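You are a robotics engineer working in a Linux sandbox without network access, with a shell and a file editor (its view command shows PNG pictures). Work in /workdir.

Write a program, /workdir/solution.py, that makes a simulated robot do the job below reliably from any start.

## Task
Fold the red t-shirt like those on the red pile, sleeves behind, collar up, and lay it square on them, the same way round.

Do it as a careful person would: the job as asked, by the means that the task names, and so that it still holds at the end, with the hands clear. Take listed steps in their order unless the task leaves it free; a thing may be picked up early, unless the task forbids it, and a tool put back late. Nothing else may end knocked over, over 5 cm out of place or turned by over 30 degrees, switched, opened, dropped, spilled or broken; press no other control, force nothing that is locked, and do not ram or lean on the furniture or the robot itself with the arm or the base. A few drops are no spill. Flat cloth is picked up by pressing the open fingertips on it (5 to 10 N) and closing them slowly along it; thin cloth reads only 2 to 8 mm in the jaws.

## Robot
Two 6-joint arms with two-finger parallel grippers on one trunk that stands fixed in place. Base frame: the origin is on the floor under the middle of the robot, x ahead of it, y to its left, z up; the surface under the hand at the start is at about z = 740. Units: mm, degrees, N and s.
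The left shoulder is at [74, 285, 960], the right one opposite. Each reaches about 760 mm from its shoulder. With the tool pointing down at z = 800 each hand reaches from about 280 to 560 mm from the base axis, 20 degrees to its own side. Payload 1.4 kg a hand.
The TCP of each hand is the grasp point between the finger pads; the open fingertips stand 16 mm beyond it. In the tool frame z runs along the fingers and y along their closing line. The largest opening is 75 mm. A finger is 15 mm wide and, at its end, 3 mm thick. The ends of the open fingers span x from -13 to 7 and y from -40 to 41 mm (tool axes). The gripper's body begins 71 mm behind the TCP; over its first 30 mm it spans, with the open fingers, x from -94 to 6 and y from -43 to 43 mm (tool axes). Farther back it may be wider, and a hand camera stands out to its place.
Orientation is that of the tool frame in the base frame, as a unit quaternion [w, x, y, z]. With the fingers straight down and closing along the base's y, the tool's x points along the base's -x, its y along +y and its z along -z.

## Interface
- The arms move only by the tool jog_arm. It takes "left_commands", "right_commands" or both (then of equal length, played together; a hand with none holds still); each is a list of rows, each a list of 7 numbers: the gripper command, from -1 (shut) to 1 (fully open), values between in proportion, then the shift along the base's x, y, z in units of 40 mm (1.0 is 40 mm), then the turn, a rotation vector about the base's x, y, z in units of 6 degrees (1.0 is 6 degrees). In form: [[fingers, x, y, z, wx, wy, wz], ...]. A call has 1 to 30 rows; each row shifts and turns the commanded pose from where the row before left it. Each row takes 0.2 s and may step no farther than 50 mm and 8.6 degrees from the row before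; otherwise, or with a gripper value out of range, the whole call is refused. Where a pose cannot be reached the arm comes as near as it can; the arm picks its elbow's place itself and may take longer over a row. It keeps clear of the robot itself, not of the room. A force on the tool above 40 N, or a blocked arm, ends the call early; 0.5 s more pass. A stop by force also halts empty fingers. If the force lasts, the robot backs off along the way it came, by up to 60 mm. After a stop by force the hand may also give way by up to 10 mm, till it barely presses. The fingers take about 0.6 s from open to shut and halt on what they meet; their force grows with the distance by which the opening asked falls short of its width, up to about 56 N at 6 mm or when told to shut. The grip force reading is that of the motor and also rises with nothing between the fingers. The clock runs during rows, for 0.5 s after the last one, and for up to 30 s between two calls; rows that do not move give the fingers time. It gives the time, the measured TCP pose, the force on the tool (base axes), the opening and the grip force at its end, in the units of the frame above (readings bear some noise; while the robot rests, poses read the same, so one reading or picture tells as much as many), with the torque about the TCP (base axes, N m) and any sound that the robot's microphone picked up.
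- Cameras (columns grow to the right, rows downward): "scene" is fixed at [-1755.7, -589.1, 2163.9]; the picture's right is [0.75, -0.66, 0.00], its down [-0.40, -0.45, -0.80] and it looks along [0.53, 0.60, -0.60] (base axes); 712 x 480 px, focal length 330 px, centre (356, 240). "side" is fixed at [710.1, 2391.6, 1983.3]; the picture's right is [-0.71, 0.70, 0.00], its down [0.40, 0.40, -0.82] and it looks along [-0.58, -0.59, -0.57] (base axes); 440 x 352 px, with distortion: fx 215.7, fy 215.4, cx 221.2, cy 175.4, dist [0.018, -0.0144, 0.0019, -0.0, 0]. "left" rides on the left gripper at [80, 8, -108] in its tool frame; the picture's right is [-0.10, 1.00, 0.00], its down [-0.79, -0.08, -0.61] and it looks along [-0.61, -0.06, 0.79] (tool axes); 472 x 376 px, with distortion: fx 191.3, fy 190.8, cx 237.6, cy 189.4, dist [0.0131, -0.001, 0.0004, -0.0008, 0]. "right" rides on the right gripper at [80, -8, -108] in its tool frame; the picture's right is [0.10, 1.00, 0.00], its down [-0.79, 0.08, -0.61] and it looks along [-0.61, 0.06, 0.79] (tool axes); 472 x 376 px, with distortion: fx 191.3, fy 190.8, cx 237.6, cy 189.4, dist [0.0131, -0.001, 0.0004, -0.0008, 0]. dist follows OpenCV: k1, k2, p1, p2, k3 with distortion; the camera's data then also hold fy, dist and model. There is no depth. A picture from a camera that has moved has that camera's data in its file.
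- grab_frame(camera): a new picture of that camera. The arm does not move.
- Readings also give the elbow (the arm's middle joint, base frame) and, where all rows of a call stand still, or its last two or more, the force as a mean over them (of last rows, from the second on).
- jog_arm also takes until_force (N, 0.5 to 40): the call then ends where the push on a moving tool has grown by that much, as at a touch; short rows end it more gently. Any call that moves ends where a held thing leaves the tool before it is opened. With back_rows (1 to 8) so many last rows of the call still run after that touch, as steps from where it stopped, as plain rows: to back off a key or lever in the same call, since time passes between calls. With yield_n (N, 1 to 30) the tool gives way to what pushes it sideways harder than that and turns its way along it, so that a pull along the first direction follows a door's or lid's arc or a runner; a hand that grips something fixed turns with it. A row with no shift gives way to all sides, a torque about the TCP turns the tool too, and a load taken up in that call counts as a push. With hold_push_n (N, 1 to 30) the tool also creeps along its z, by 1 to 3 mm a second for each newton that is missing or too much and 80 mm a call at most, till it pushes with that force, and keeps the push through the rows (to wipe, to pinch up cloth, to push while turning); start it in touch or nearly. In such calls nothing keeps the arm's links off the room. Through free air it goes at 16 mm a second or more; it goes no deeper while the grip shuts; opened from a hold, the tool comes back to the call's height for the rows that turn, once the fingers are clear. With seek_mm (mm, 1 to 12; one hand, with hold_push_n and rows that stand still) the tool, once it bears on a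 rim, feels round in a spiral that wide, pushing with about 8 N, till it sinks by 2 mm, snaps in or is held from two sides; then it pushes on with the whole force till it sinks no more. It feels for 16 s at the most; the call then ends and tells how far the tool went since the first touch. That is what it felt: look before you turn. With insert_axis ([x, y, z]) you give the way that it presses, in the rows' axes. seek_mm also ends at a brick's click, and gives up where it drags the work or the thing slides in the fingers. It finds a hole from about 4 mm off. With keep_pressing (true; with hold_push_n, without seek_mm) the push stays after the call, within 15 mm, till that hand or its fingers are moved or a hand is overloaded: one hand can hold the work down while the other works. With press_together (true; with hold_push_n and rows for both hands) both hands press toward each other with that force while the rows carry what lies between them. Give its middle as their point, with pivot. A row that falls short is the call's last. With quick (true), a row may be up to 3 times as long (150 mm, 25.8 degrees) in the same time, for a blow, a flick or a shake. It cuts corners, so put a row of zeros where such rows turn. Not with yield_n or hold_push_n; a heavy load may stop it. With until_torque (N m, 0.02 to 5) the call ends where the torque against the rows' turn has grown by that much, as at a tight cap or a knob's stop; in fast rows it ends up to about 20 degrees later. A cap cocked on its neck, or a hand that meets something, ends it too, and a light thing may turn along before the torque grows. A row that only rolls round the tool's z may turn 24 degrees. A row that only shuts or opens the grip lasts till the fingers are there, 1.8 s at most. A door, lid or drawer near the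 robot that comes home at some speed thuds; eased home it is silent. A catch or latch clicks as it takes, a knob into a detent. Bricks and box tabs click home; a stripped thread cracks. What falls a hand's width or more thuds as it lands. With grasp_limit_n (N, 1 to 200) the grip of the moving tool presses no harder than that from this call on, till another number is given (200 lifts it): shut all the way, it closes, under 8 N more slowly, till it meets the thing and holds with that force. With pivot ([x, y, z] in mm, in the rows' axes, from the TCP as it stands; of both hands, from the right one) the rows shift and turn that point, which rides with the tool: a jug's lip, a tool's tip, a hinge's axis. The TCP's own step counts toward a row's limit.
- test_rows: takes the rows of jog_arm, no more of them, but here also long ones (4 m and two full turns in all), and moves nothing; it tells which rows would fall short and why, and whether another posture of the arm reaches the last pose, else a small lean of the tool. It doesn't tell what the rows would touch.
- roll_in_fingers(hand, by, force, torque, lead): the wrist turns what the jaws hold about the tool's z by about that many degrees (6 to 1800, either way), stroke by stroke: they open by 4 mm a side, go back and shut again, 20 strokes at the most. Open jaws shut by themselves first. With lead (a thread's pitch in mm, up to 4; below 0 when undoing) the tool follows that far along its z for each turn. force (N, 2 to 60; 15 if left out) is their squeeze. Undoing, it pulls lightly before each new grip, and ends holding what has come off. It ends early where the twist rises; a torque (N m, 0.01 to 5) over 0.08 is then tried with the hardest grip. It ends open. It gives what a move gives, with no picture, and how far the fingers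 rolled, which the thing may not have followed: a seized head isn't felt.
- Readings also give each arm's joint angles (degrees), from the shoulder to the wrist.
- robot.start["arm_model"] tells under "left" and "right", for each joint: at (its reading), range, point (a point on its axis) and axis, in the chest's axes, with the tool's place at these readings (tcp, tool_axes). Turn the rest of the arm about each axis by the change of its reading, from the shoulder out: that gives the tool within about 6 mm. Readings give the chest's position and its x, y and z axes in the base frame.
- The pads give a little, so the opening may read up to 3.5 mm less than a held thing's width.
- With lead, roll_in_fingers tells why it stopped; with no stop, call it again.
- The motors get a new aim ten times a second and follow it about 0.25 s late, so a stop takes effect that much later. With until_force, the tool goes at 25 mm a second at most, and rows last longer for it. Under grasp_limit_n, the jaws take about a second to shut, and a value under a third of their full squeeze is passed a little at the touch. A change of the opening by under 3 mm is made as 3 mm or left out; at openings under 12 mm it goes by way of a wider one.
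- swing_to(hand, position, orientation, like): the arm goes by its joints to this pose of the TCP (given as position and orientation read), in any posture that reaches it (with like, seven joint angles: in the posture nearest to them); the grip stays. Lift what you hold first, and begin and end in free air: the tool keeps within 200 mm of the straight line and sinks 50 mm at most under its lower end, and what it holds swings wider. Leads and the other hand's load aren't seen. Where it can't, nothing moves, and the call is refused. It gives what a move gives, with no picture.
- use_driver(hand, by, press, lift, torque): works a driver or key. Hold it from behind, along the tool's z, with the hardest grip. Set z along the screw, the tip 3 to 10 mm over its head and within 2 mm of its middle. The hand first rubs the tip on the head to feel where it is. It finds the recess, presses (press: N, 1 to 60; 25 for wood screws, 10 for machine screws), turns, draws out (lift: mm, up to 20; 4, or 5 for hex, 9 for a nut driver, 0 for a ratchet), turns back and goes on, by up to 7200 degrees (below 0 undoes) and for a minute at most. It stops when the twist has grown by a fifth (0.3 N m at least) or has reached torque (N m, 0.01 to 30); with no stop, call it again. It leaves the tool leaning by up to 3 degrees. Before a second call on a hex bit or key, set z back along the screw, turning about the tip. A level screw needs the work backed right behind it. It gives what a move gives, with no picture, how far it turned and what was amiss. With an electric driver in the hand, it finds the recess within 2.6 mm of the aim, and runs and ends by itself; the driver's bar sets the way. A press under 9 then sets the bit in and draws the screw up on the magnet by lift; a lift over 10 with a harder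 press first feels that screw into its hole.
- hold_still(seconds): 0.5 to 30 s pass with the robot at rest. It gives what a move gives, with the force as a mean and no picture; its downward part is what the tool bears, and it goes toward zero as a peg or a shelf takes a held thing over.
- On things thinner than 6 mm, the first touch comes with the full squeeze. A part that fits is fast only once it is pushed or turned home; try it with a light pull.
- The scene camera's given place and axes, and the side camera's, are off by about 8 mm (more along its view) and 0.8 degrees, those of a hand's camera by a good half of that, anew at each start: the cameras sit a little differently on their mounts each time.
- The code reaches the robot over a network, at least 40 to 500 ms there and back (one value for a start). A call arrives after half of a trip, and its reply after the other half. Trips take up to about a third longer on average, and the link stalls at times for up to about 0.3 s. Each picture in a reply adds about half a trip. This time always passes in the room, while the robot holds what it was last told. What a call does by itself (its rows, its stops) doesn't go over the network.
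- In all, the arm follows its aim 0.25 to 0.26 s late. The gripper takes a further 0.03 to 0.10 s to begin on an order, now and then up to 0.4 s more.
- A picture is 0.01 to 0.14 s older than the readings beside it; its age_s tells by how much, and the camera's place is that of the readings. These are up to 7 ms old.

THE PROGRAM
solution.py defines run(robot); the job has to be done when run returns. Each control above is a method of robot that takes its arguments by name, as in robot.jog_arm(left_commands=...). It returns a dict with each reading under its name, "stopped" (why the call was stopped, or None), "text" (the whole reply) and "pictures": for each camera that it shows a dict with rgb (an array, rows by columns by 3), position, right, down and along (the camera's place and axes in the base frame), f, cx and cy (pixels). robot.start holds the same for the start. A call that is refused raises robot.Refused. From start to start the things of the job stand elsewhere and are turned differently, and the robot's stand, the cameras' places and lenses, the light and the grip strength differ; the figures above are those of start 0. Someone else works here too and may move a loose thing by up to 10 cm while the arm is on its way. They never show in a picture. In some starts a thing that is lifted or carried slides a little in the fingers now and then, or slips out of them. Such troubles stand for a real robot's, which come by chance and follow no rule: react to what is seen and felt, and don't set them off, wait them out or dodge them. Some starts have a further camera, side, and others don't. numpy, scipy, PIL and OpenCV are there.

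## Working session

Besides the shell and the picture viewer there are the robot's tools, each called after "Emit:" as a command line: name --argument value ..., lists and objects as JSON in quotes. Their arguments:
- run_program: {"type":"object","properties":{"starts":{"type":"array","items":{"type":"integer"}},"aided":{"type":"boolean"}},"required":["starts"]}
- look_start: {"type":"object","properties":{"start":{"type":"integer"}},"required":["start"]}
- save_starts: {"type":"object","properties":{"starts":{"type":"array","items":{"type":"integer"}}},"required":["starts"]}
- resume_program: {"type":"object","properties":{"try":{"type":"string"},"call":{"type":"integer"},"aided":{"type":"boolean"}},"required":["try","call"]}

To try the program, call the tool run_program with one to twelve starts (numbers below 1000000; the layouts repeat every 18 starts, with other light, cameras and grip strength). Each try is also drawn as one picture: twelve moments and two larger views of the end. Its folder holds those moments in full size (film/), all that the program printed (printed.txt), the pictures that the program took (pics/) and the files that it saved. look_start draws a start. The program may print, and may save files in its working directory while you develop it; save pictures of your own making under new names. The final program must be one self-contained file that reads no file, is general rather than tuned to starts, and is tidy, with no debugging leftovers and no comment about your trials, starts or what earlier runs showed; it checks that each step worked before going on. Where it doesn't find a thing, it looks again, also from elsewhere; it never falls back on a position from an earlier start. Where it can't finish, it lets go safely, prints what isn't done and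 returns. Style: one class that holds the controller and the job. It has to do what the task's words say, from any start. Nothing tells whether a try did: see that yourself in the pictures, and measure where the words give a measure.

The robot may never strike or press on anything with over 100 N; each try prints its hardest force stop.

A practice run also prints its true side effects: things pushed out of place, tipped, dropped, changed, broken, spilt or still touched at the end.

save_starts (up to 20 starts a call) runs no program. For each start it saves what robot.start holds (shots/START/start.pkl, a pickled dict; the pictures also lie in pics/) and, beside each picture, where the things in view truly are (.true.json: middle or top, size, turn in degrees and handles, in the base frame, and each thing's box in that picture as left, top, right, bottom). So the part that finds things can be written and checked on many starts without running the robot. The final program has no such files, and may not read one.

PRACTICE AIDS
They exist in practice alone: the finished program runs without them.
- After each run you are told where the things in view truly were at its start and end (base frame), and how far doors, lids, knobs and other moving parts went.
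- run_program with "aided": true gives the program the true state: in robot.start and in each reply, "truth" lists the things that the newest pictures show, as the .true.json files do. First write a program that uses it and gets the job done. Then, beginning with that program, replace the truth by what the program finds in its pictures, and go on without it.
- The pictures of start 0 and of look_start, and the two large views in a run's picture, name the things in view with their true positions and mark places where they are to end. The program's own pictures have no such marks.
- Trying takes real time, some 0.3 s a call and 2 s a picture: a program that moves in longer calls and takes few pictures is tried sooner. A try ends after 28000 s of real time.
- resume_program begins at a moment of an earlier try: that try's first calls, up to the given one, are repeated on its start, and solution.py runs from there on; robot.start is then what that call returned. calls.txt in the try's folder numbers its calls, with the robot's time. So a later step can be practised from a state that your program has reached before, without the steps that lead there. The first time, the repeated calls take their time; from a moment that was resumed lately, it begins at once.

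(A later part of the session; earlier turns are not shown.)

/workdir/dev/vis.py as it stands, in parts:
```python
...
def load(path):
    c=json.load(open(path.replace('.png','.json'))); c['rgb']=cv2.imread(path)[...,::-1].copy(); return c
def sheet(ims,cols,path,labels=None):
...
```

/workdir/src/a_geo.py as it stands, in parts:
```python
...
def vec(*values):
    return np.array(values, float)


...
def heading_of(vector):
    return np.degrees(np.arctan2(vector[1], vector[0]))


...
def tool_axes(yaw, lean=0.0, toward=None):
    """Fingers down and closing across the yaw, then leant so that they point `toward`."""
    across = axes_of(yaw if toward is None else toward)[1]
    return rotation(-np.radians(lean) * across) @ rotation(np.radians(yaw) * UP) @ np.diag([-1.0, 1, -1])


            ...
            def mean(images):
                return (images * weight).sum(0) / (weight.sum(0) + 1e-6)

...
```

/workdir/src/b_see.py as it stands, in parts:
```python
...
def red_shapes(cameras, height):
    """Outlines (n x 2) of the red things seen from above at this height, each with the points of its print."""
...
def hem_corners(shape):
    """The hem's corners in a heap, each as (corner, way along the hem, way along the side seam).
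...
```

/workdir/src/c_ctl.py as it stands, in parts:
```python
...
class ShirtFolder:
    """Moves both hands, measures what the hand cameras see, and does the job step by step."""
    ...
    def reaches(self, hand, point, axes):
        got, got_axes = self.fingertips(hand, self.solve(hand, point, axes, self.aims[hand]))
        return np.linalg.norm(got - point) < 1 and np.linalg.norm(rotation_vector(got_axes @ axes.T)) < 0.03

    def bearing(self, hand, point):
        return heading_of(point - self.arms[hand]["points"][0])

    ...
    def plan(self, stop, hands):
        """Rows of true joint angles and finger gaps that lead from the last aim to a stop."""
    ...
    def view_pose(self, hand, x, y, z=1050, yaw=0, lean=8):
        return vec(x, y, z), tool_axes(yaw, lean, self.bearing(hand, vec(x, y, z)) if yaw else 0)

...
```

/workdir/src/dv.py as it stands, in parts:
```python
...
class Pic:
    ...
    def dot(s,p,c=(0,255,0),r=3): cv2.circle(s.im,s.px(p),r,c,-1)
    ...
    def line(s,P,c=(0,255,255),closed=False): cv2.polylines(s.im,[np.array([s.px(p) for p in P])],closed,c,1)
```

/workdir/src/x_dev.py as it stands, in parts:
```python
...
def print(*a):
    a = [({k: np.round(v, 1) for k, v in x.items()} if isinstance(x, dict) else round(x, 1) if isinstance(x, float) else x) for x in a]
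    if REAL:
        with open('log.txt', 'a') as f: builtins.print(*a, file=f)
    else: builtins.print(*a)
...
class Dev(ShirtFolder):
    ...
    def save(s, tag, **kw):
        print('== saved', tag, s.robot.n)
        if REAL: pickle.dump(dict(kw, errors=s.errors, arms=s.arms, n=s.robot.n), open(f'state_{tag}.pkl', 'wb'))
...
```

```bash
cd /workdir; cat runs/019_start0/log.txt | sed 's/ left joints allow.*//; s/ right joints allow.*//' | head -70; cat src/dv.py src/fake.py src/fake_cfg.py; ls runs/019_start0/film runs/019_start0/pics
```

```text
#1 2s t2.2  l[284 280 1051] e[0 0 1] w8.1 r[283 -121 1050] e[0 -1 0] w8.1
#4 6s t3.7  l[406 280 1095] e[-1 0 -1] w8.1 r[405 -118 1099] e[-2 2 2] w8.1
#7 9s t5.8  l[519 204 863] e[-1 4 -2] w8.1 r[517 -200 865] e[-3 0 0] w8.1
#10 14s t9.3  l[401 199 965] e[1 0 1] w8.1 r[402 -200 964] e[2 1 -1] w8.1
#13 21s t15.0  l[410 367 857] e[1 0 -2] w8.1 r[399 -201 843] e[-1 -1 -1] w8.1
#16 27s t19.7  l[289 138 1044] e[9 24 -21] w8.1 r[295 -382 1029] e[13 19 -21] w8.1 left hand out of reach, approached as far as the arm can: row 19 (row 19: joint 4 at its end (1 is at the shoulder); short by 1.0 mm and 6.0 degrees)
   cal [ 0.8 -0.4 -0.  -1.3  1.5  0.8  5.9  0.7 -1.8] [-0.1 -0.1 -0.3 -0.9  0.1  2.6  3.4 -2.7 -3.1]
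   HOME {'heading': 0.0, 'foot': array([ 305.8, -548.2,    0. ]), 'width': 287.9, 'length': 346.2}
#19 71s t40.9  l[400 243 809] e[0 -2 -1] w40.0 r[506 -52 815] e[0 -2 5] w40.0
   pinch at [400 245 740][11 0] [506 -51 741][30 5]
#22 107s t45.4  l[397 242 742] e[2 -3 17] w3.1 r[503 -51 744] e[2 3 18] w3.1
#23 158s t50.8  l[403 276 1429] e[2 -2 -10] w2.8 r[402 -97 1435] e[2 0 -5] w3.1
#24 164s t51.5  l[401 281 1432] e[1 -3 -7] w2.8 r[402 -100 1433] e[2 4 -6] w3.1
#25 169s t52.3  l[401 286 1432] e[1 -4 -7] w2.8 r[403 -107 1433] e[3 4 -7] w3.1
#26 174s t53.1  l[401 292 1433] e[0 -4 -6] w2.8 r[402 -111 1433] e[2 4 -7] w3.1
#27 180s t54.0  l[401 297 1435] e[0 -4 -5] w2.8 r[402 -116 1432] e[2 5 -7] w3.1
#28 186s t54.8  l[401 302 1434] e[0 -5 -5] w2.8 r[402 -123 1432] e[2 5 -8] w3.1
#29 191s t55.6  l[399 307 1434] e[-1 -7 -5] w2.8 r[402 -128 1433] e[2 5 -6] w3.1
== hang
#31 220s t59.7  l[684 304 1204] e[-1 -3 -5] w2.8 r[681 -122 1229] e[-4 6 -6] w2.8
#32 278s t67.3  l[256 305 759] e[6 -2 3] w2.5 r[231 -119 759] e[6 7 4] w2.8
#33 295s t69.6  l[248 303 855] e[-2 -4 0] w24.4 r[223 -126 856] e[-1 2 0] w23.8
== saved spread 33
#34 303s t71.4  r[259 -328 1001] e[-1 2 1] w23.8
#35 306s t74.3  l[258 207 1030] e[2 -2 0] w8.7
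#37 309s t75.8  l[255 57 1032] e[-1 -1 2] w8.7
#39 311s t77.3  l[408 87 1093] e[0 -2 2] w8.7
   view040 [426 116 742][273 298 763] [246 -137 761] [545 -150 741] [637 285 741] open 0.53 top 791.0 ('[495 -555 769]', 2.0) ('[500 -550 749]', 0.0)
   T1 [524.7   0.  740. ] 68.9 293.6
#41 318s t81.8  l[526 277 813] e[0 -1 3] w40.6 r[527 83 819] e[1 -2 5] w38.9
   pinch at [525 278 740][90 0] [525 85 744][90 35]
#44 431s t91.8  l[533 275 746] e[12 -2 20] w6.4 r[529 90 751] e[8 9 22] w3.1
#45 468s t95.0  l[539 272 1123] e[0 -1 -6] w2.5 r[536 98 1120] e[-4 3 -9] w3.1
#46 475s t95.9  l[539 278 1125] e[-1 -1 -5] w2.5 r[536 94 1115] e[-4 4 -14] w3.1
#47 482s t96.8  l[538 283 1128] e[-1 -3 -3] w2.5 r[536 88 1117] e[-4 5 -12] w3.1
#48 489s t97.6  l[538 288 1127] e[-2 -4 -3] w2.5 r[536 84 1117] e[-4 6 -12] w3.1
#49 496s t98.4  l[537 291 1127] e[-3 -7 -2] w2.5 r[534 80 1118] e[-5 8 -11] w3.1
== T1 hang
#51 562s t106.3  l[281 328 783] e[19 -2 31] w2.5 r[285 125 781] e[22 6 28] w3.1
#52 572s t107.3  l[268 327 757] e[6 -3 5] w2.5 r[269 127 757] e[7 7 5] w3.1
#53 590s t109.6  l[263 326 852] e[0 -4 -1] w23.5 r[261 118 846] e[-1 -1 -6] w24.1
== saved T1 53
#54 593s t112.9  r[259 -328 999] e[-1 2 -1] w24.1
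#55 597s t116.2  l[258 344 1030] e[2 -1 -1] w8.4
#57 600s t118.1  l[256 103 1032] e[0 -1 2] w8.4
#59 603s t119.8  l[408 221 1091] e[0 -4 1] w8.4
   view060 [545 172 784][556 305 751] [478 165 741] [615 93 748] [424 301 760] open 0.32 top 789.0 ('[495 -555 769]', 2.0) ('[500 -550 749]', 0.0)
#61 606s t121.8  l[264 329 1004] e[4 -1 4] w8.4
#62 608s t123.9  r[256 -539 1031] e[0 2 1] w8.1
#64 610s t125.3  r[259 -428 1033] e[2 1 2] w8.1
#66 612s t127.0  r[408 -546 1093] e[0 3 3] w8.1
   view067 [545 172 784][556 305 751] [478 165 741] [615 93 748] [424 301 760] open 0.32 top 789.0 ('[495 -555 769]', 2.0) ('[500 -550 749]', 0.0)
   PILE {'heading': 0.6, 'foot': array([ 303., -559.,    0.]), 'width': 271.7, 'length': 358.0}
   push [ 473.  -557.1    0. ] [-13.3 383.2   0. ] -3.6 5.0
#68 619s t133.5  r[478 -735 757] e[-2 2 4] w75.0
#69 630s t140.8  r[455 -339 818] e[-2 -1 -37] w75.0
#70 631s t141.6  r[454 -338 853] e[-2 0 -2] w75.0
#71 632s t142.3  l[263 329 1004] e[3 -1 4] w8.4
#72 635s t145.7  r[257 -284 1031] e[0 1 1] w8.1
#74 638s t147.6  r[255 -57 1029] e[-1 1 -1] w8.1
#76 641s t149.3  r[402 -162 1093] e[-6 3 3] w8.1
   view077 [545 172 784][556 305 751] [478 165 741] [615 93 748] [424 301 760] open 0.32 top 789.0 ('[574 -215 769]', -32.0) ('[557 -245 749]', -30.0)
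   PILE {'heading': -31.3, 'foot': array([ 405.3, -134. ,    0. ]), 'width': 306.4, 'length': 345.7}
== saved pushed 77
   BOX {'heading': 4.8, 'foot': array([289.2, 187.7,   0. ]), 'width': 299.2, 'length': 330.3} None
   side [313.1  71.1   0. ] [664.4  51.6   0. ] 268.6 -124.0 147.7
#78 648s t153.7  l[313 72 812] e[0 1 2] w39.8 r[667 49 819] e[3 -2 4] w39.8
   pinch at [313 71 740][10 0] [664 52 745][19 50]
#81 697s t158.4  l[312 72 746] e[2 -2 21] w3.4 r[670 57 759] e[10 8 28] w0.0
Traceback (most recent call last):
import pickle,time,sys,glob,json,os
for f in ('a_geo.py','b_see.py'): exec(open('/workdir/src/'+f).read())
np.set_printoptions(precision=1,suppress=True,linewidth=160)
sys.path.append('/workdir/dev')
from vis import sheet
class Pic:
    def __init__(s,cams,z,X=(150,800),Y=(-400,560),res=1.5):
        s.X,s.Y,s.res=X,Y,res
        P=np.dstack(np.broadcast_arrays(np.arange(X[1],X[0],-res)[:,None],np.arange(Y[1],Y[0],-res)[None],float(z)))
        acc=0;W=0
        for c in cams:
            o=sample(c,np.dstack([c['rgb'].astype('f4'),np.ones(c['rgb'].shape[:2],'f4')]),P); r=P-c['position']
            dark=(o[...,:3].max(2)<130)&(o[...,0]<o[...,1]*1.4+4); dark=cv2.dilate(dark.astype('u1'),np.ones((5,5)))
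            w=((-r[...,2]*1e5/np.linalg.norm(r,axis=2)**3)**6*(o[...,3]>.99)*np.where(dark,1e-6,1))[...,None]; acc=acc+w*o[...,:3]; W=W+w
        s.im=np.clip(acc/(W+1e-30),0,255).astype('u1')
        for x in range(100,1000,100):
            for y in range(-900,900,100): s.dot((x,y),(0,0,255),1 if y else 2)
        for x in range(100,1000,100): s.text((x,Y[1]),x)
        for y in range(-900,900,100): s.text((X[0]+3,y+15),y)
    def px(s,p): return (int(round((s.Y[1]-p[1])/s.res)),int(round((s.X[1]-p[0])/s.res)))
    def dot(s,p,c=(0,255,0),r=3): cv2.circle(s.im,s.px(p),r,c,-1)
    def text(s,p,t,c=(0,0,255)): cv2.putText(s.im,str(t),s.px(p),0,.35,c)
    def line(s,P,c=(0,255,255),closed=False): cv2.polylines(s.im,[np.array([s.px(p) for p in P])],closed,c,1)
# offline dry run: follows the rows exactly, fakes the shapes and reports clearances
import sys,pickle,json,glob,os
os.environ['S']=sys.argv[1]
G={}; exec(open('/workdir/solution.py').read(),G); globals().update({k:v for k,v in G.items() if k not in('__name__','print')})
A=np.array
def segd(p,q,r,s):
    t=np.linspace(0,1,9)[:,None]; a=p+(q-p)*t; b=r+(s-r)*t
    return np.linalg.norm(a[:,None]-b[None],axis=2).min()
def caps(arm,q):
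    p,R,P,Ax=forward(arm,q)
    return [(P[0],P[1],45),(P[1],P[2],42),(P[2],P[3],42),(P[3],p+R@A([-44,0,-150]),45),(p+R@A([-44,0,-150]),p+R@A([-44,0,-85]),50),(p+R@A([-30,0,-70]),p,22),(p+R@A([0,0,-130]),p+R@A([80,0,-115]),28)]
def clear(arms,q):
    c={h:caps(arms[h],q[h]) for h in HANDS}
    aa=min(segd(a,b,u,v)-r-t for a,b,r in c['left'] for u,v,t in c['right'])
    bd=1e9;tb=1e9
    for h in HANDS:
        for a,b,r in c[h][2:]:
            P=a+(b-a)*np.linspace(0,1,5)[:,None]
            bd=min(bd,np.linalg.norm(P-np.clip(P,[-100,-420,830],[110,420,900]),axis=1).min()-r)
        for a,b,r in (c[h][4],c[h][6]): tb=min(tb,min(a[2],b[2])-r-740)
    return aa,bd,tb
class Fake:
    def __init__(s,n):
        s.start=pickle.load(open(f'/workdir/shots/{n}/start.pkl','rb')); s.L=dict(s.start); s.t=0
        s.arms={h:read_arm(s.start,h) for h in HANDS}; s.q={h:s.arms[h]['at'] for h in HANDS}; s.T={}
        for f in glob.glob(f'/workdir/shots/{n}/pics/*.true.json')+glob.glob(f'/workdir/shots/{n%18+18}/pics/*.true.json'):
            for t in json.load(open(f))['things']: s.T[(t['name'][0],t['centre'][2]>760 and 'neck' not in t)]=t
    def jog_arm(s,**kw):
        L=s.L=dict(s.L); worst=A([1e9]*3); n=len(kw.get('left_commands',kw.get('right_commands'))); assert n<=30; dq=0
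        for i in range(n):
            for h in HANDS:
                if h+'_commands' not in kw: continue
                r=A(kw[h+'_commands'][i]); assert np.linalg.norm(r[1:4])*40<=50 and np.linalg.norm(r[4:])*6<=8.6 and abs(r[0])<=1,r
                p=A(L[h+'_position'])+40*r[1:4]; R=rotation(np.radians(6*r[4:]))@Rotation.from_quat(np.roll(L[h+'_orientation'],-1)).as_matrix()
                L[h+'_position']=list(p); L[h+'_orientation']=list(np.roll(Rotation.from_matrix(R).as_quat(),1)); L[h+'_gripper_width']=max(2,round((r[0]+1)*37.5,1))
                q=inverse(s.arms[h],p,R,s.q[h]); dq=max(dq,np.abs(q-s.q[h]).max()); s.q[h]=q; L[h+'_joint angles']=list(np.insert(np.degrees(q),2,0))
            worst=np.minimum(worst,clear(s.arms,s.q))
        s.t+=n*.2+.5; L['time']=round(s.t,1); L['text']=''
        if n>1 and (os.environ.get('V') or worst[0]<45 or worst[1]<25 or dq>.3): print(f'[{n}: arm {worst[0]:.0f} body {worst[1]:.0f} table {worst[2]:.0f} dq {np.degrees(dq):.0f}]',*[I(L[h+'_position']) for h in HANDS])
        return L
def poly(P,prt=None):
    P=A(P,float); o=evenly(np.vstack([np.linspace(a,b,int(np.linalg.norm(a-b)/2)+1,endpoint=False) for a,b in zip(P,np.roll(P,-1,0))]))
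    m=np.zeros(GRID.shape[:2],'u1'); cv2.fillPoly(m,[((P-GRID[0,0,:2])/CELL)[:,::-1].astype('i4')],1)
    return {'outline':o,'area':GRID[m>0][:,:2],'print':A([prt]*1500) if prt is not None else np.zeros((0,2))}
def placed(foot,h,P,prt=113): u,v=axes_of(h); return poly([(foot+a*u+b*v)[:2] for a,b in P],(foot+prt*u)[:2])
PILE=[(0,-136),(318,-136),(328,-82),(342,-69),(328,-40),(328,40),(342,69),(328,82),(318,136),(0,136)]
HALF=[(0,-222),(290,-222),(335,-82),(350,-69),(335,-40),(335,40),(350,69),(335,82),(290,222),(0,222)]
def scene(f):
    t=f.T.get(('f',True),{'centre':[370,-538,769],'yaw':-91}); h=t['yaw']+90; k=A(f.T[('r',False)]['own_corners'])[:,:2]
    s=unit(k[1]-k[0]); n=A([s[1],-s[0]]); R=lambda a,b:k[0]+a*s+b*n
    return [at_height(t['centre'],0)-182*axes_of(h)[0],h],poly([R(0,0),R(180,25),R(370,0),R(380,70),R(500,60),R(540,330),R(470,330),R(-15,60)])
if __name__=='__main__':
    exec(open('fake_cfg.py').read())
f=Fake(int(sys.argv[1])); pile,heap=scene(f); stage=[]
G['red_shapes']=lambda c,z:[placed(*pile,PILE),heap if not stage else stage[-1]]
G['fit_errors']=lambda c,d,s:s*0
Dev.picture=lambda s,h:{'position':s.aimed(h)[0],'right':UP,'down':UP,'along':UP}
Dev.survey=ShirtFolder.survey; Dev.calibrate=ShirtFolder.calibrate
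def wrap(name,after):
    o=getattr(ShirtFolder,name)
    def w(s,*a): print('--',name,round(f.t)); r=o(s,*a); after(*a); return r
    setattr(Dev,name,w)
wrap('spread_out',lambda h,y:stage.append(placed(vec(207,y,0),0,[(0,-222),(480,-222),(480,222),(0,222)],420)))
wrap('fold_hem',lambda s,h,y:stage.append(placed(vec(247,y,0),0,HALF)))
wrap('push_pile',lambda p,ft,h:pile.__setitem__(slice(0,2),[ft,h]))
wrap('onto_pile',lambda *a:0)
o=ShirtFolder.pose
def pose(s,h,p,y,l=0):
    r=o(s,h,p,y,l); got=s.fingertips(h,s.solve(h,*r,s.aims[h]))[0]
    if not s.reaches(h,*r): print('  unreachable',h,I(p),I(got-p))
    return r
Dev.pose=pose
Dev.stretch=lambda s:np.linalg.norm(s.aimed('left')[0]-s.aimed('right')[0])+12
t=time.time(); G['run'](f); print('sim',round(f.t),'cpu',round(time.time()-t))
runs/019_start0/film:
00_0s.png
01_15s.png
02_41s.png
03_51s.png
04_67s.png
05_82s.png
06_98s.png
07_106s.png
08_120s.png
09_127s.png
10_149s.png
11_158s.png

runs/019_start0/pics:
000_left.json
000_left.png
000_right.json
000_right.png
000_scene.json
000_scene.png
000_side.json
000_side.png
002_left.json
002_left.png
003_right.json
003_right.png
005_left.json
005_left.png
006_right.json
006_right.png
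009_left.json
009_left.png
010_right.json
010_right.png
012_left.json
012_left.png
013_right.json
013_right.png
016_left.json
016_left.png
017_right.json
017_right.png
019_left.json
019_left.png
020_right.json
020_right.png
024_left.json
024_left.png
025_right.json
025_right.png
035_scene.json
035_scene.png
043_left.json
043_left.png
045_left.json
045_left.png
047_left.json
047_left.png
050_left.json
050_left.png
051_right.json
051_right.png
060_scene.json
060_scene.png
068_left.json
068_left.png
070_left.json
070_left.png
073_left.json
073_left.png
076_right.json
076_right.png
078_right.json
078_right.png
081_right.json
081_right.png
088_right.json
088_right.png
090_right.json
090_right.png
093_right.json
093_right.png
095_left.json
095_left.png
096_right.json
096_right.png
```

View /workdir/runs/019_start0/film.png

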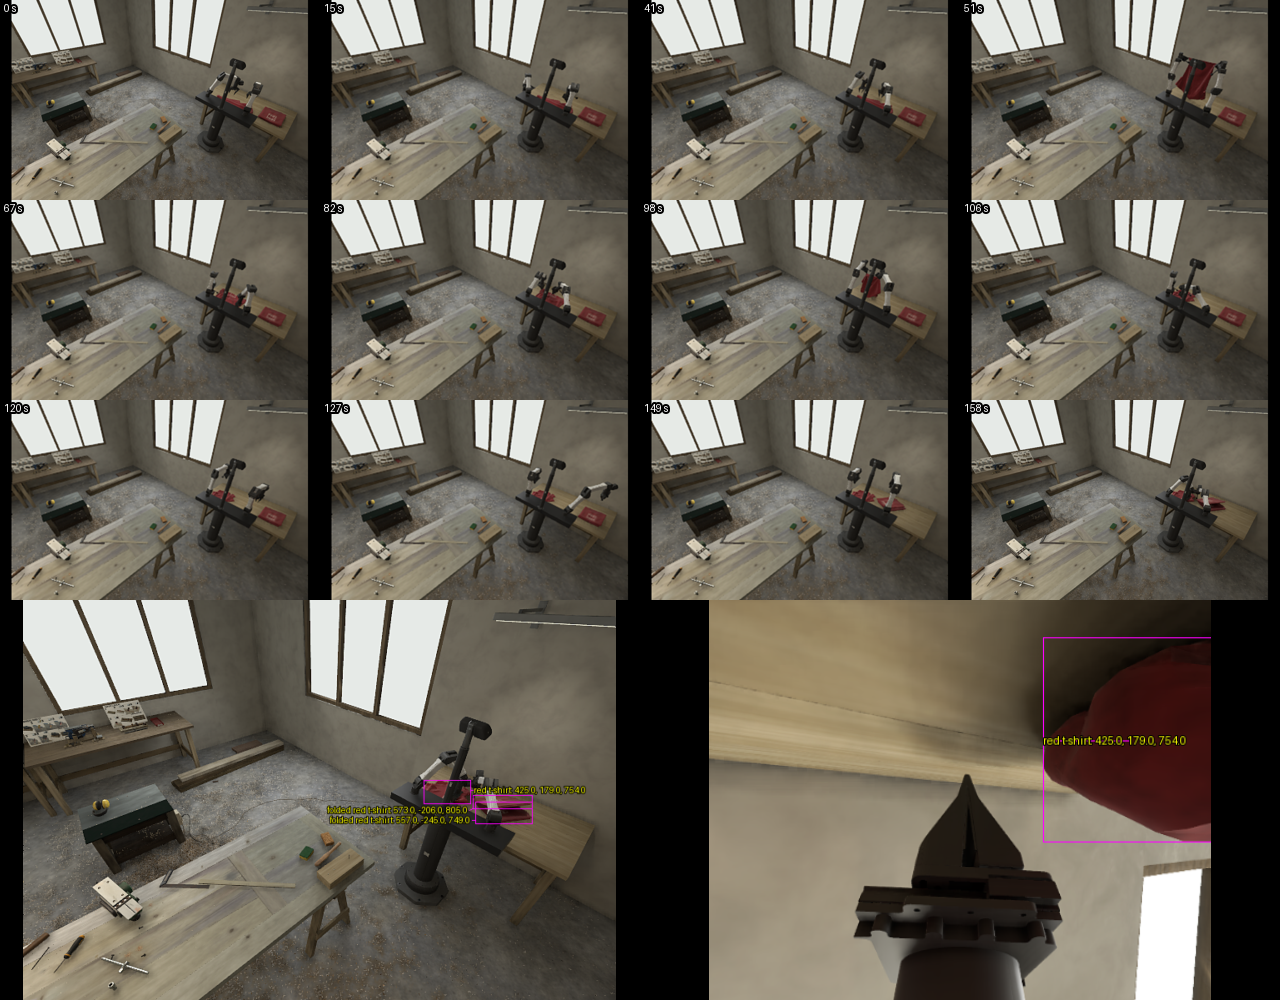

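```bash
cd /workdir/src; cat > show.py <<'E'
from dv import *
def show(paths,cols=2,X=(150,850),Y=(-420,600),res=1.7,out='/workdir/v/a.png'):
    ims=[];labs=[]
    for p in paths:
        cams,z,o,T=pickle.load(open(p,'rb'))
        pic=Pic(cams,z,X,Y,res)
        if isinstance(o,dict) and 'outline' in o: pic.line(o['outline'][::3],closed=True)
        elif isinstance(o,dict):
            for h,(q,R) in o.items(): pic.line([q-20*R[:,1],q+20*R[:,1]],(255,255,255)); pic.dot(q,(255,255,255),2)
        for t in T.values():
            if 'neck' in t:
                pic.dot(t['neck'],(255,255,0))
                for c,k in zip(t['own_corners'],[(0,255,0),(0,160,255),(255,0,255),(0,255,255)]): pic.dot(c,k)
        ims.append(pic.im); labs.append(p.split('runs/')[-1])
    sheet(ims,cols,out,labs)
if __name__=='__main__':
    show([p for a in sys.argv[1:] for p in sorted(glob.glob('/workdir/runs/'+a+'.pkl'))])
E
python3 show.py 019_start0/view000 019_start0/hover021 019_start0/view040 019_start0/view060 019_start0/view077 019_start0/hover080
cd /workdir; python3 - <<'E'
from PIL import Image
import glob
fs=['runs/019_start0/pics/035_scene.png','runs/019_start0/film/03_51s.png','runs/019_start0/film/04_67s.png','runs/019_start0/film/05_82s.png']
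ims=[Image.open(f).convert('RGB') for f in fs]
print([i.size for i in ims])
W=Image.new('RGB',(1400,1400))
for k,i in enumerate(ims):
    w,h=i.size; c=i.crop((int(w*.6),int(h*.22),int(w*.6+h*.48),int(h*.7))).resize((700,700),Image.LANCZOS); W.paste(c,(k%2*700,k//2*700))
W.save('v/b.png')
E
```

```text
[(712, 480), (640, 400), (640, 400), (640, 400)]
```

View /workdir/v/a.png

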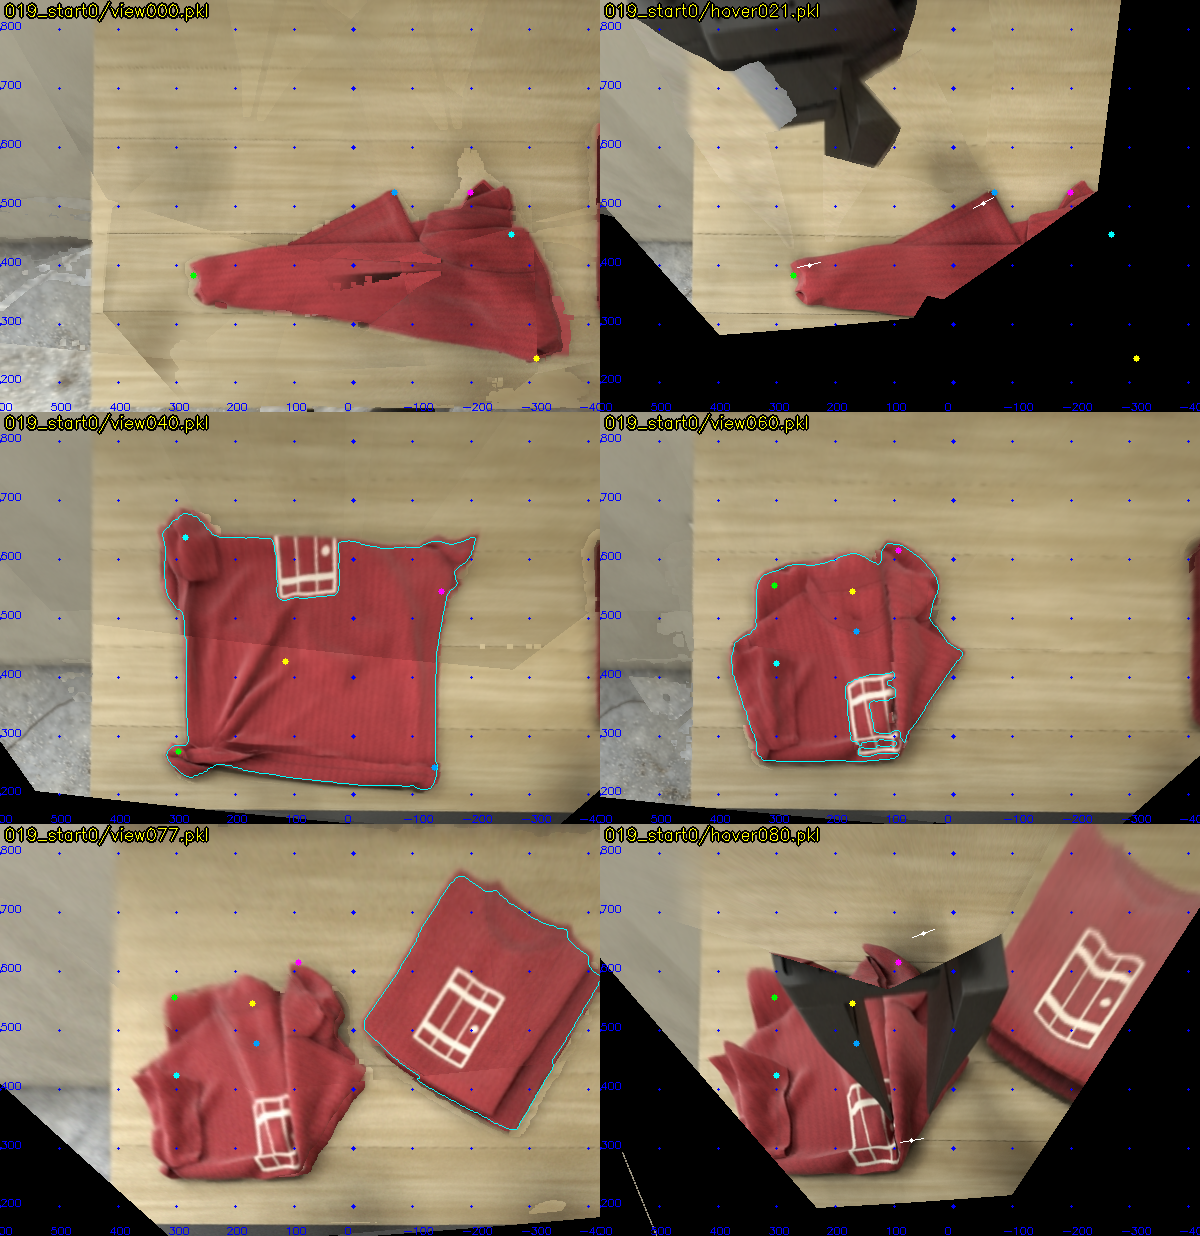

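View /workdir/v/b.png

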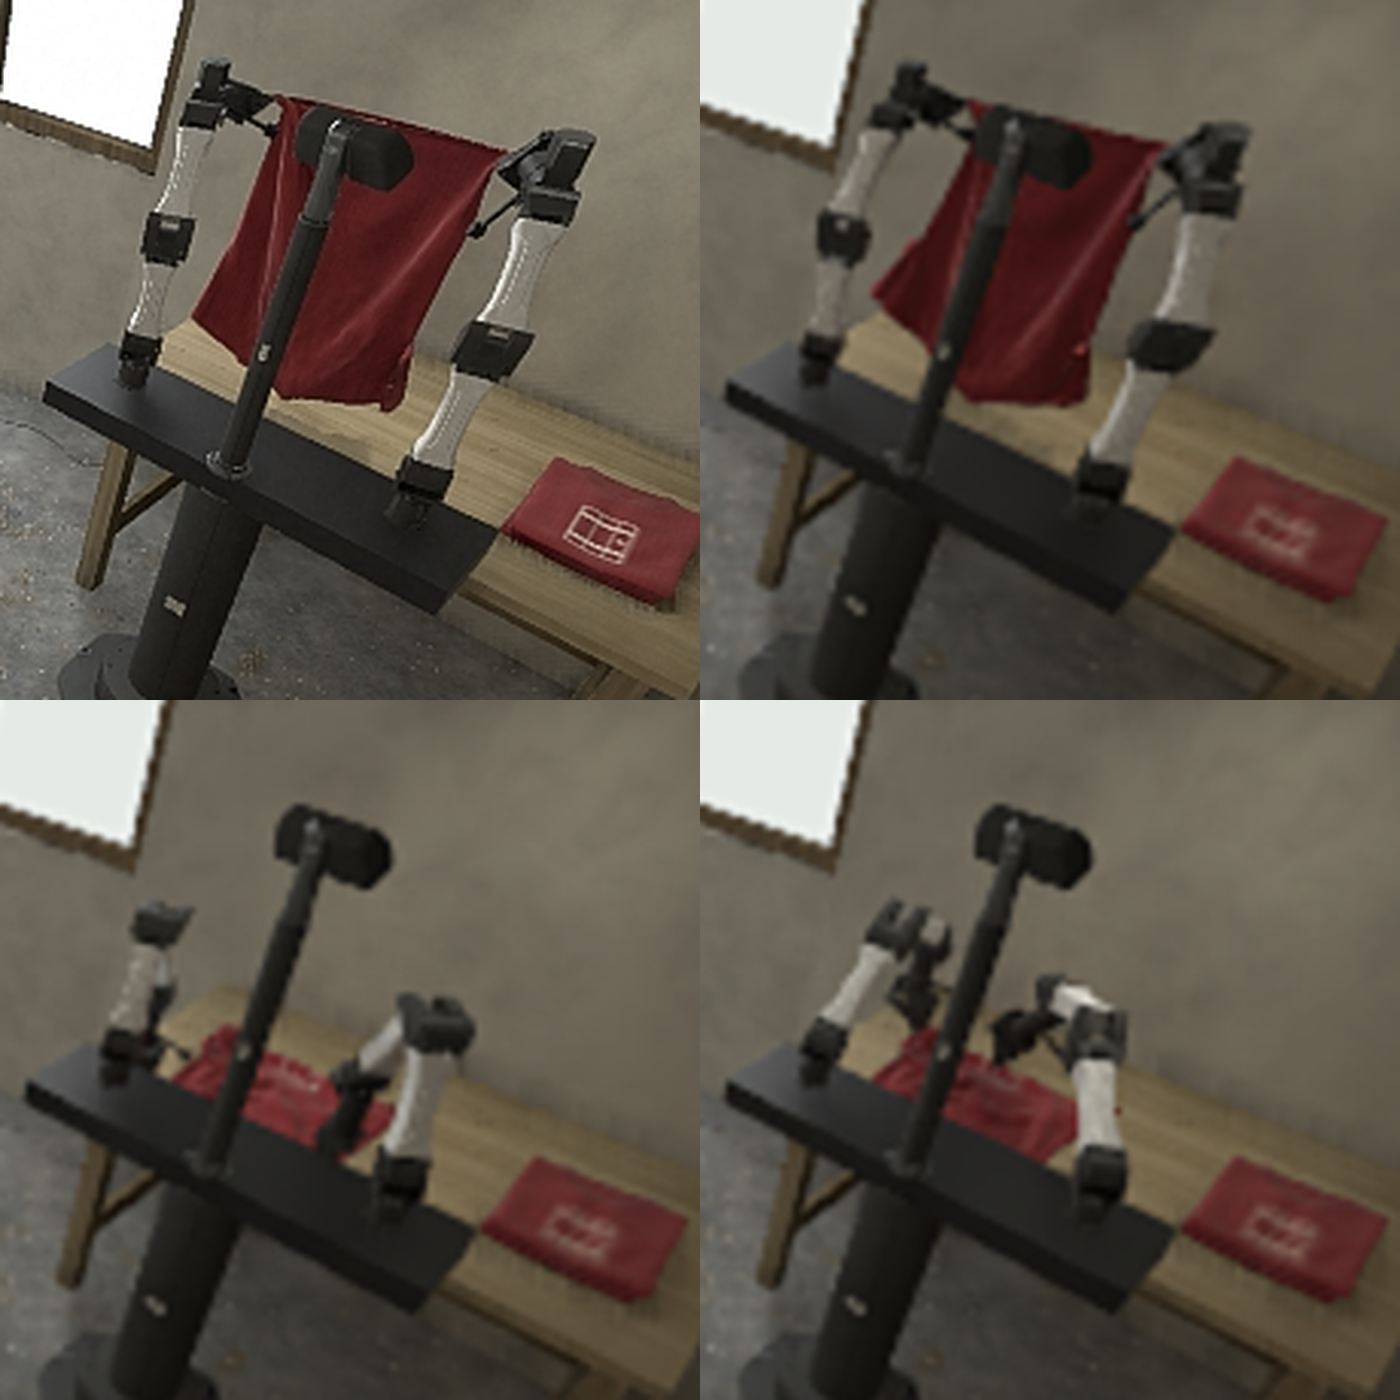

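```bash
cd /workdir/src; cat > t2.py <<'E'
from dv import *
exec(open('c_ctl.py').read())
class R: start=pickle.load(open('/workdir/shots/3/start.pkl','rb'))
d=ShirtFolder(R)
print(np.degrees(d.arms['left']['limits']))
for k in (3,10,8,0):
    cams,z,o,T=pickle.load(open(f'/workdir/runs/019_start{k}/view000.pkl','rb'))
    heap=max(red_shapes(cams,744),key=lambda s:s['area'][:,1].mean())
    (tip,hem,seam),(c,h2,s2)=hem_corners(heap)
    print(k,tip,heading_of(hem),heading_of(seam),c,heading_of(h2),heading_of(s2),T[('r',False)]['own_corners'][:2])
    print([ (t.get('size'),t['centre']) for t in T.values()])
# reach at height
for hand,y in (('left',300),('right',-122),('right',-50)):
  for z in (1380,1420,1450):
    out=[]
    for lean in (90,100,110,120,130):
        best=0
        for x in range(350,760,10):
            p=vec(x,y,z); ax=tool_axes(0,lean,d.bearing(hand,p))
            if d.reaches(hand,p,ax): best=x
        out.append(best)
    print(hand,y,z,out)
E
python3 t2.py; grep -h "open 0.[89]\|open 1" /workdir/runs/01[0-8]*/log.txt | head -20
```

```text
[[-144.  -84.   30.  -84.    6. -114.]
 [ 169.  114.  171.   84.  174.  114.]]
3 [372.8 402.9] -163.5338153878088 -73.53381538780879 [523.2  72.1] 122.43515850149511 -146.26559733108462 [[357.0, 395.0, 743.0], [524.0, 67.0, 742.0]]
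[(None, [391.0, 7.0, 756.0]), ([286.0, 372.0, 20.0], [464.0, -454.0, 769.0]), ([286.0, 372.0, 20.0], [470.0, -449.0, 749.0])]
10 [467.9 415.3] -173.6948502703315 -83.6948502703315 [570.1  64.1] 115.7996763014305 -154.06072781757814 [[442.0, 407.0, 743.0], [561.0, 58.0, 742.0]]
[(None, [421.0, 18.0, 756.0]), ([286.0, 372.0, 20.0], [486.0, -451.0, 769.0]), ([286.0, 372.0, 20.0], [486.0, -448.0, 749.0])]
8 [377.2 400.8] -159.87889576445588 -69.87889576445588 [545.4  80.9] 126.93711727178142 -142.42277933084355 [[377.0, 392.0, 743.0], [556.0, 69.0, 742.0]]
[(None, [425.0, 5.0, 756.0]), ([286.0, 372.0, 20.0], [406.0, -487.0, 769.0]), ([286.0, 372.0, 20.0], [409.0, -476.0, 749.0])]
0 [405.5 271.3] -169.26583841660522 -79.26583841660522 [528.1 -67.8] 120.2356918936001 -152.60819522840438 [[383.0, 272.0, 743.0], [523.0, -69.0, 742.0]]
[(None, [386.0, -118.0, 756.0]), ([286.0, 372.0, 20.0], [495.0, -555.0, 769.0]), ([286.0, 372.0, 20.0], [500.0, -550.0, 749.0])]
left 300 1380 [560, 640, 690, 710, 720]
left 300 1420 [450, 570, 640, 680, 690]
left 300 1450 [0, 510, 600, 640, 670]
right -122 1380 [530, 610, 660, 690, 700]
right -122 1420 [430, 550, 610, 650, 670]
right -122 1450 [0, 480, 570, 620, 640]
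right -50 1380 [510, 590, 640, 660, 670]
right -50 1420 [400, 520, 590, 620, 640]
right -50 1450 [0, 450, 540, 590, 610]
```

```bash
cd /workdir; cat runs/019_start3/calls.txt | cut -c1-200; cat runs/019_start3/pics/019_left.json | head -c 900; echo; grep "^#1[36] " runs/019_start0/log.txt; cd src; cat >> t2.py <<'E'
print('---')
d=ShirtFolder(R)
for pl in [(282,280),(408, 280, 1096, 0, 28),(520, 200, 865, -12, 15),(400, 200, 964, 80, 5),(400, 380, 844, -90, 0),(282, 130)]:
    rows=d.plan({'left':d.view_pose('left',*pl)},['left']); print(pl,np.degrees(d.aims['left']))
for r in rows: print(np.degrees(r['left'][0]))
E
python3 t2.py | sed -n '/---/,$p'
```

```text
1 1.7 s jog_arm
2 1.7 s grab_frame
3 1.9 s grab_frame
4 3.1 s jog_arm
5 3.2 s grab_frame
6 3.3 s grab_frame
7 5.2 s jog_arm
8 5.3 s grab_frame
9 5.4 s grab_frame
10 8.9 s jog_arm
11 8.9 s grab_frame
12 9.1 s grab_frame
13 14.6 s jog_arm
14 14.7 s grab_frame
15 14.8 s grab_frame
16 19.5 s jog_arm
17 19.6 s grab_frame
18 19.8 s grab_frame
{"position": [353.5, 257.6, 1099.8], "right": [-0.571, -0.0886, 0.8162], "down": [-0.6619, 0.638, -0.3937], "along": [-0.4858, -0.765, -0.4229], "f": 191.3, "cx": 237.6, "cy": 189.4, "fy": 190.8, "dist": [0.0131, -0.001, 0.0004, -0.0008, 0], "model": "radial", "age_s": 0.027}
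#13 21s t15.0  l[410 367 857] e[1 0 -2] w8.1 r[399 -201 843] e[-1 -1 -1] w8.1 left joints allow a turn about the tool's z of: [190.0, 0.0] right joints allow a turn about the tool's z of: [190.0, -50.0]
#16 27s t19.7  l[289 138 1044] e[9 24 -21] w8.1 r[295 -382 1029] e[13 19 -21] w8.1 left hand out of reach, approached as far as the arm can: row 19 (row 19: joint 4 at its end (1 is at the shoulder); short by 1.0 mm and 6.0 degrees) left joints allow a turn about the tool's z of: [240.0, 0.0] right joints allow a turn about the tool's z of: [150.0, -90.0]
---
(282, 280) [  4.7 -10.3  93.1  84.   90.6   4.6]
(408, 280, 1096, 0, 28) [ 3.7  5.4 69.9 76.7 91.8  3.3]
(520, 200, 865, -12, 15) [12.2 41.9 69.3 53.8 90.   0.2]
(400, 200, 964, 80, 5) [ 8.9 12.7 90.8 71.6 89.4 88.9]
(400, 380, 844, -90, 0) [-42.4  53.2 113.2  84.    6.  114. ]
(282, 130) [35.   1.  82.9 84.  94.1 34.5]
[-41.5  50.3 116.8  84.    6.  114. ]
[-40.6  47.2 120.2  84.    6.  114. ]
[-39.5  44.1 123.4  84.    6.  114. ]
[-38.3  40.9 126.4  84.    6.  114. ]
[-36.9  37.6 129.1  84.    6.  114. ]
[-35.4  34.2 131.6  84.    6.  114. ]
[-33.8  30.7 133.8  84.    6.  114. ]
[-32.   27.2 135.7  84.    6.  114. ]
[-30.1  23.6 137.3  84.    6.  114. ]
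[-28.   20.  138.5  84.    6.  114. ]
[-25.7  16.4 139.3  84.    6.  114. ]
[-23.3  13.  139.8  84.    6.  114. ]
[-20.7   9.8 140.   84.    6.  114. ]
[-18.    6.8 139.7  84.    6.  114. ]
[-15.2   4.2 139.2  84.    6.  114. ]
[-12.3   1.9 138.3  84.    6.  114. ]
[ -9.3  -0.  137.1  84.    6.  114. ]
[ -6.3  -1.6 135.7  84.    6.  114. ]
[35.2 -3.  89.3 78.1 97.4 28.9]
[35.   1.  82.9 84.  94.1 34.5]
```

```bash
cd /workdir/src; cat > t3.py <<'E'
from dv import *
for n in range(18):
    T={}
    for f in glob.glob(f'/workdir/shots/{n}/pics/*.true.json')+glob.glob(f'/workdir/shots/{n+18}/pics/*.true.json'):
        for t in json.load(open(f))['things']: T[(t['name'][0],t['centre'][2]>760 and 'neck' not in t)]=t
    p=T.get(('f',True)); b=T.get(('f',False)); s=T.get(('r',False))
    print(n,p and (p['centre'][:2],p['yaw']+90),b and (b['centre'][:2],b['yaw']+90),[c[:2] for c in s['own_corners'][:2]],s['neck'][:2])
E
python3 t3.py; cat ../dev/push.py | head -60; ls ../runs
```

```text
0 ([495.0, -555.0], 2.0) ([500.0, -550.0], 0.0) [[383.0, 272.0], [523.0, -69.0]] [242.0, -311.0]
1 ([426.0, -353.0], -8.0) ([431.0, -353.0], -10.0) [[336.0, 467.0], [519.0, 147.0]] [271.0, -129.0]
2 ([370.0, -538.0], -1.0) ([375.0, -537.0], -4.0) [[507.0, 354.0], [558.0, -12.0]] [225.0, -177.0]
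3 ([464.0, -454.0], 2.0) ([470.0, -449.0], -1.0) [[357.0, 395.0], [524.0, 67.0]] [263.0, -197.0]
4 ([417.0, -497.0], -9.0) ([421.0, -495.0], -12.0) [[475.0, 313.0], [561.0, -46.0]] [246.0, -242.0]
5 ([413.0, -582.0], 8.0) ([416.0, -570.0], 6.0) [[370.0, 272.0], [540.0, -55.0]] [281.0, -321.0]
6 ([510.0, -426.0], 5.0) ([514.0, -417.0], 3.0) [[417.0, 480.0], [584.0, 152.0]] [323.0, -112.0]
7 ([477.0, -374.0], 5.0) ([480.0, -365.0], 3.0) [[460.0, 505.0], [600.0, 163.0]] [317.0, -78.0]
8 ([406.0, -487.0], 7.0) ([409.0, -476.0], 5.0) [[377.0, 392.0], [556.0, 69.0]] [304.0, -204.0]
9 ([561.0, -520.0], -1.0) ([567.0, -519.0], -4.0) [[562.0, 346.0], [637.0, -15.0]] [316.0, -201.0]
10 ([486.0, -451.0], 19.0) ([486.0, -448.0], 16.0) [[442.0, 407.0], [561.0, 58.0]] [265.0, -166.0]
11 ([502.0, -538.0], 2.0) ([507.0, -533.0], -1.0) [[547.0, 315.0], [604.0, -49.0]] [274.0, -219.0]
12 ([423.0, -475.0], 5.0) ([426.0, -466.0], 3.0) [[419.0, 350.0], [539.0, 2.0]] [244.0, -224.0]
13 ([451.0, -434.0], 4.0) ([454.0, -427.0], 1.0) [[479.0, 431.0], [567.0, 73.0]] [253.0, -125.0]
14 ([426.0, -471.0], 4.0) ([430.0, -464.0], 1.0) [[533.0, 351.0], [575.0, -16.0]] [237.0, -171.0]
15 ([477.0, -548.0], 4.0) ([481.0, -541.0], 1.0) [[406.0, 342.0], [527.0, -7.0]] [232.0, -233.0]
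16 ([399.0, -439.0], -5.0) ([404.0, -442.0], -7.0) [[330.0, 381.0], [527.0, 69.0]] [291.0, -218.0]
17 ([491.0, -362.0], 4.0) ([495.0, -355.0], 1.0) [[453.0, 490.0], [608.0, 156.0]] [337.0, -98.0]
def piles(c):
    r=c.r.grab_frame(camera='scene'); P=sorted([t for t in r['truth'] if t['name'].startswith('folded')],key=lambda t:-t['centre'][2])
    if len(P)<2:
        r=c.r.grab_frame(camera='right'); P=sorted([t for t in r['truth'] if t['name'].startswith('folded')],key=lambda t:-t['centre'][2])
    print('   pile',[(t['centre'],t['yaw']+90,t['tilt']) for t in P]); return A([*P[0]['centre'][:2],0]),P[0]['yaw']+90
def axes(a): a=np.radians(a); return A([np.cos(a),np.sin(a),0]),A([-np.sin(a),np.cos(a),0])
def edgepose(c,p,a,side):
    # side +1: push toward +v from the right edge
    u,v=axes(a); best=None
    for fw in range(0,40,4):
        for ln in range(0,25,8):
            cost=fw*3+ln
            if best and cost>=best[0]: break
            R=rotm(v,-np.radians(fw))@rotm(u,-np.radians(ln))@tool(a-90*side)
            w=min(75,max(20,11/max(np.sin(np.radians(fw)),1e-3)))
            tips=A([R@[x,y*w/2,16] for x in (-13,7) for y in (-1,1)])
            t=p-R@[7,0,16]; t[2]=744-tips[:,2].min()
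            q,p1,R1=c.arm['right'].ik(t,R,c.q['right'],it=60)
            if np.linalg.norm(p1-t)<1 and np.linalg.norm(rvec(R1@R.T))<(.03 if side>0 else .3): best=(cost,t,R,w,fw,ln)
    return best[1:]
def shove(c,cen,a,side,goal):
    u,v=axes(a); D=goal-cen; dist=np.linalg.norm(D); e=cen-side*143*v-D@u/abs(D@v)*143*u
    t0,R0,w,fw,ln=edgepose(c,e-side*35*v,a,side); print('   lean',w,fw,ln)
    pts=[dict(right=((c.cmd["right"][0]+t0)*[.4,.5,0]+920*Z,tool(-10))),dict(right=(t0+110*Z,R0,w/37.5-1)),dict(right=(t0,R0),step=25)]
    n=int(np.ceil(dist/60))
    for k in range(n+1):
        t,R,*_=edgepose(c,e+D*k/n,a,side); pts.append(dict(right=(t,R),step=20))
    pts+=[{'n':2},dict(right=(t-side*25*v,R),step=15),dict(right=(t-side*25*v+110*Z,R))]
    c.path(pts,tag='shove')
002_start0
003_start3
004_start0
005_start0
005_start12
005_start3
005_start8
006_start12
006_start3
006_start8
007_start12
007_start3
007_start8
008_start0
008_start12
008_start3
008_start8
009_start0
009_start1
009_start10
009_start12
009_start3
009_start5
009_start8
009_start9
010_start0
010_start10
010_start3
010_start8
011_start3
012_start0
013_start10
013_start12
013_start3
013_start8
014_start3
016_start12
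016_start3
016_start7
016_start9
017_start10
017_start3
017_start5
017_start9
018_start8
019_start0
019_start10
019_start3
019_start8
```

```bash
cd /workdir; ls runs/016_start3 runs/017_start3 runs/013_start3 runs/018_start8 | tr '\n' ' '; echo; for r in 013_start3 016_start3 017_start3 017_start10; do echo == $r; grep -i "neck\|open" runs/$r/log.txt | cut -c1-260 | head -12; done
```

```text
runs/013_start3: calls.txt film film.png log.txt pics printed.txt solution.py  runs/016_start3: cal.pkl calls.txt film film.png log.txt pics printed.txt solution.py  runs/017_start3: calls.txt film film.png log.txt pics printed.txt solution.py  runs/018_start8: calls.txt film film.png log.txt pics printed.txt solution.py 
== 013_start3
== 016_start3
== 017_start3
== 017_start10
```

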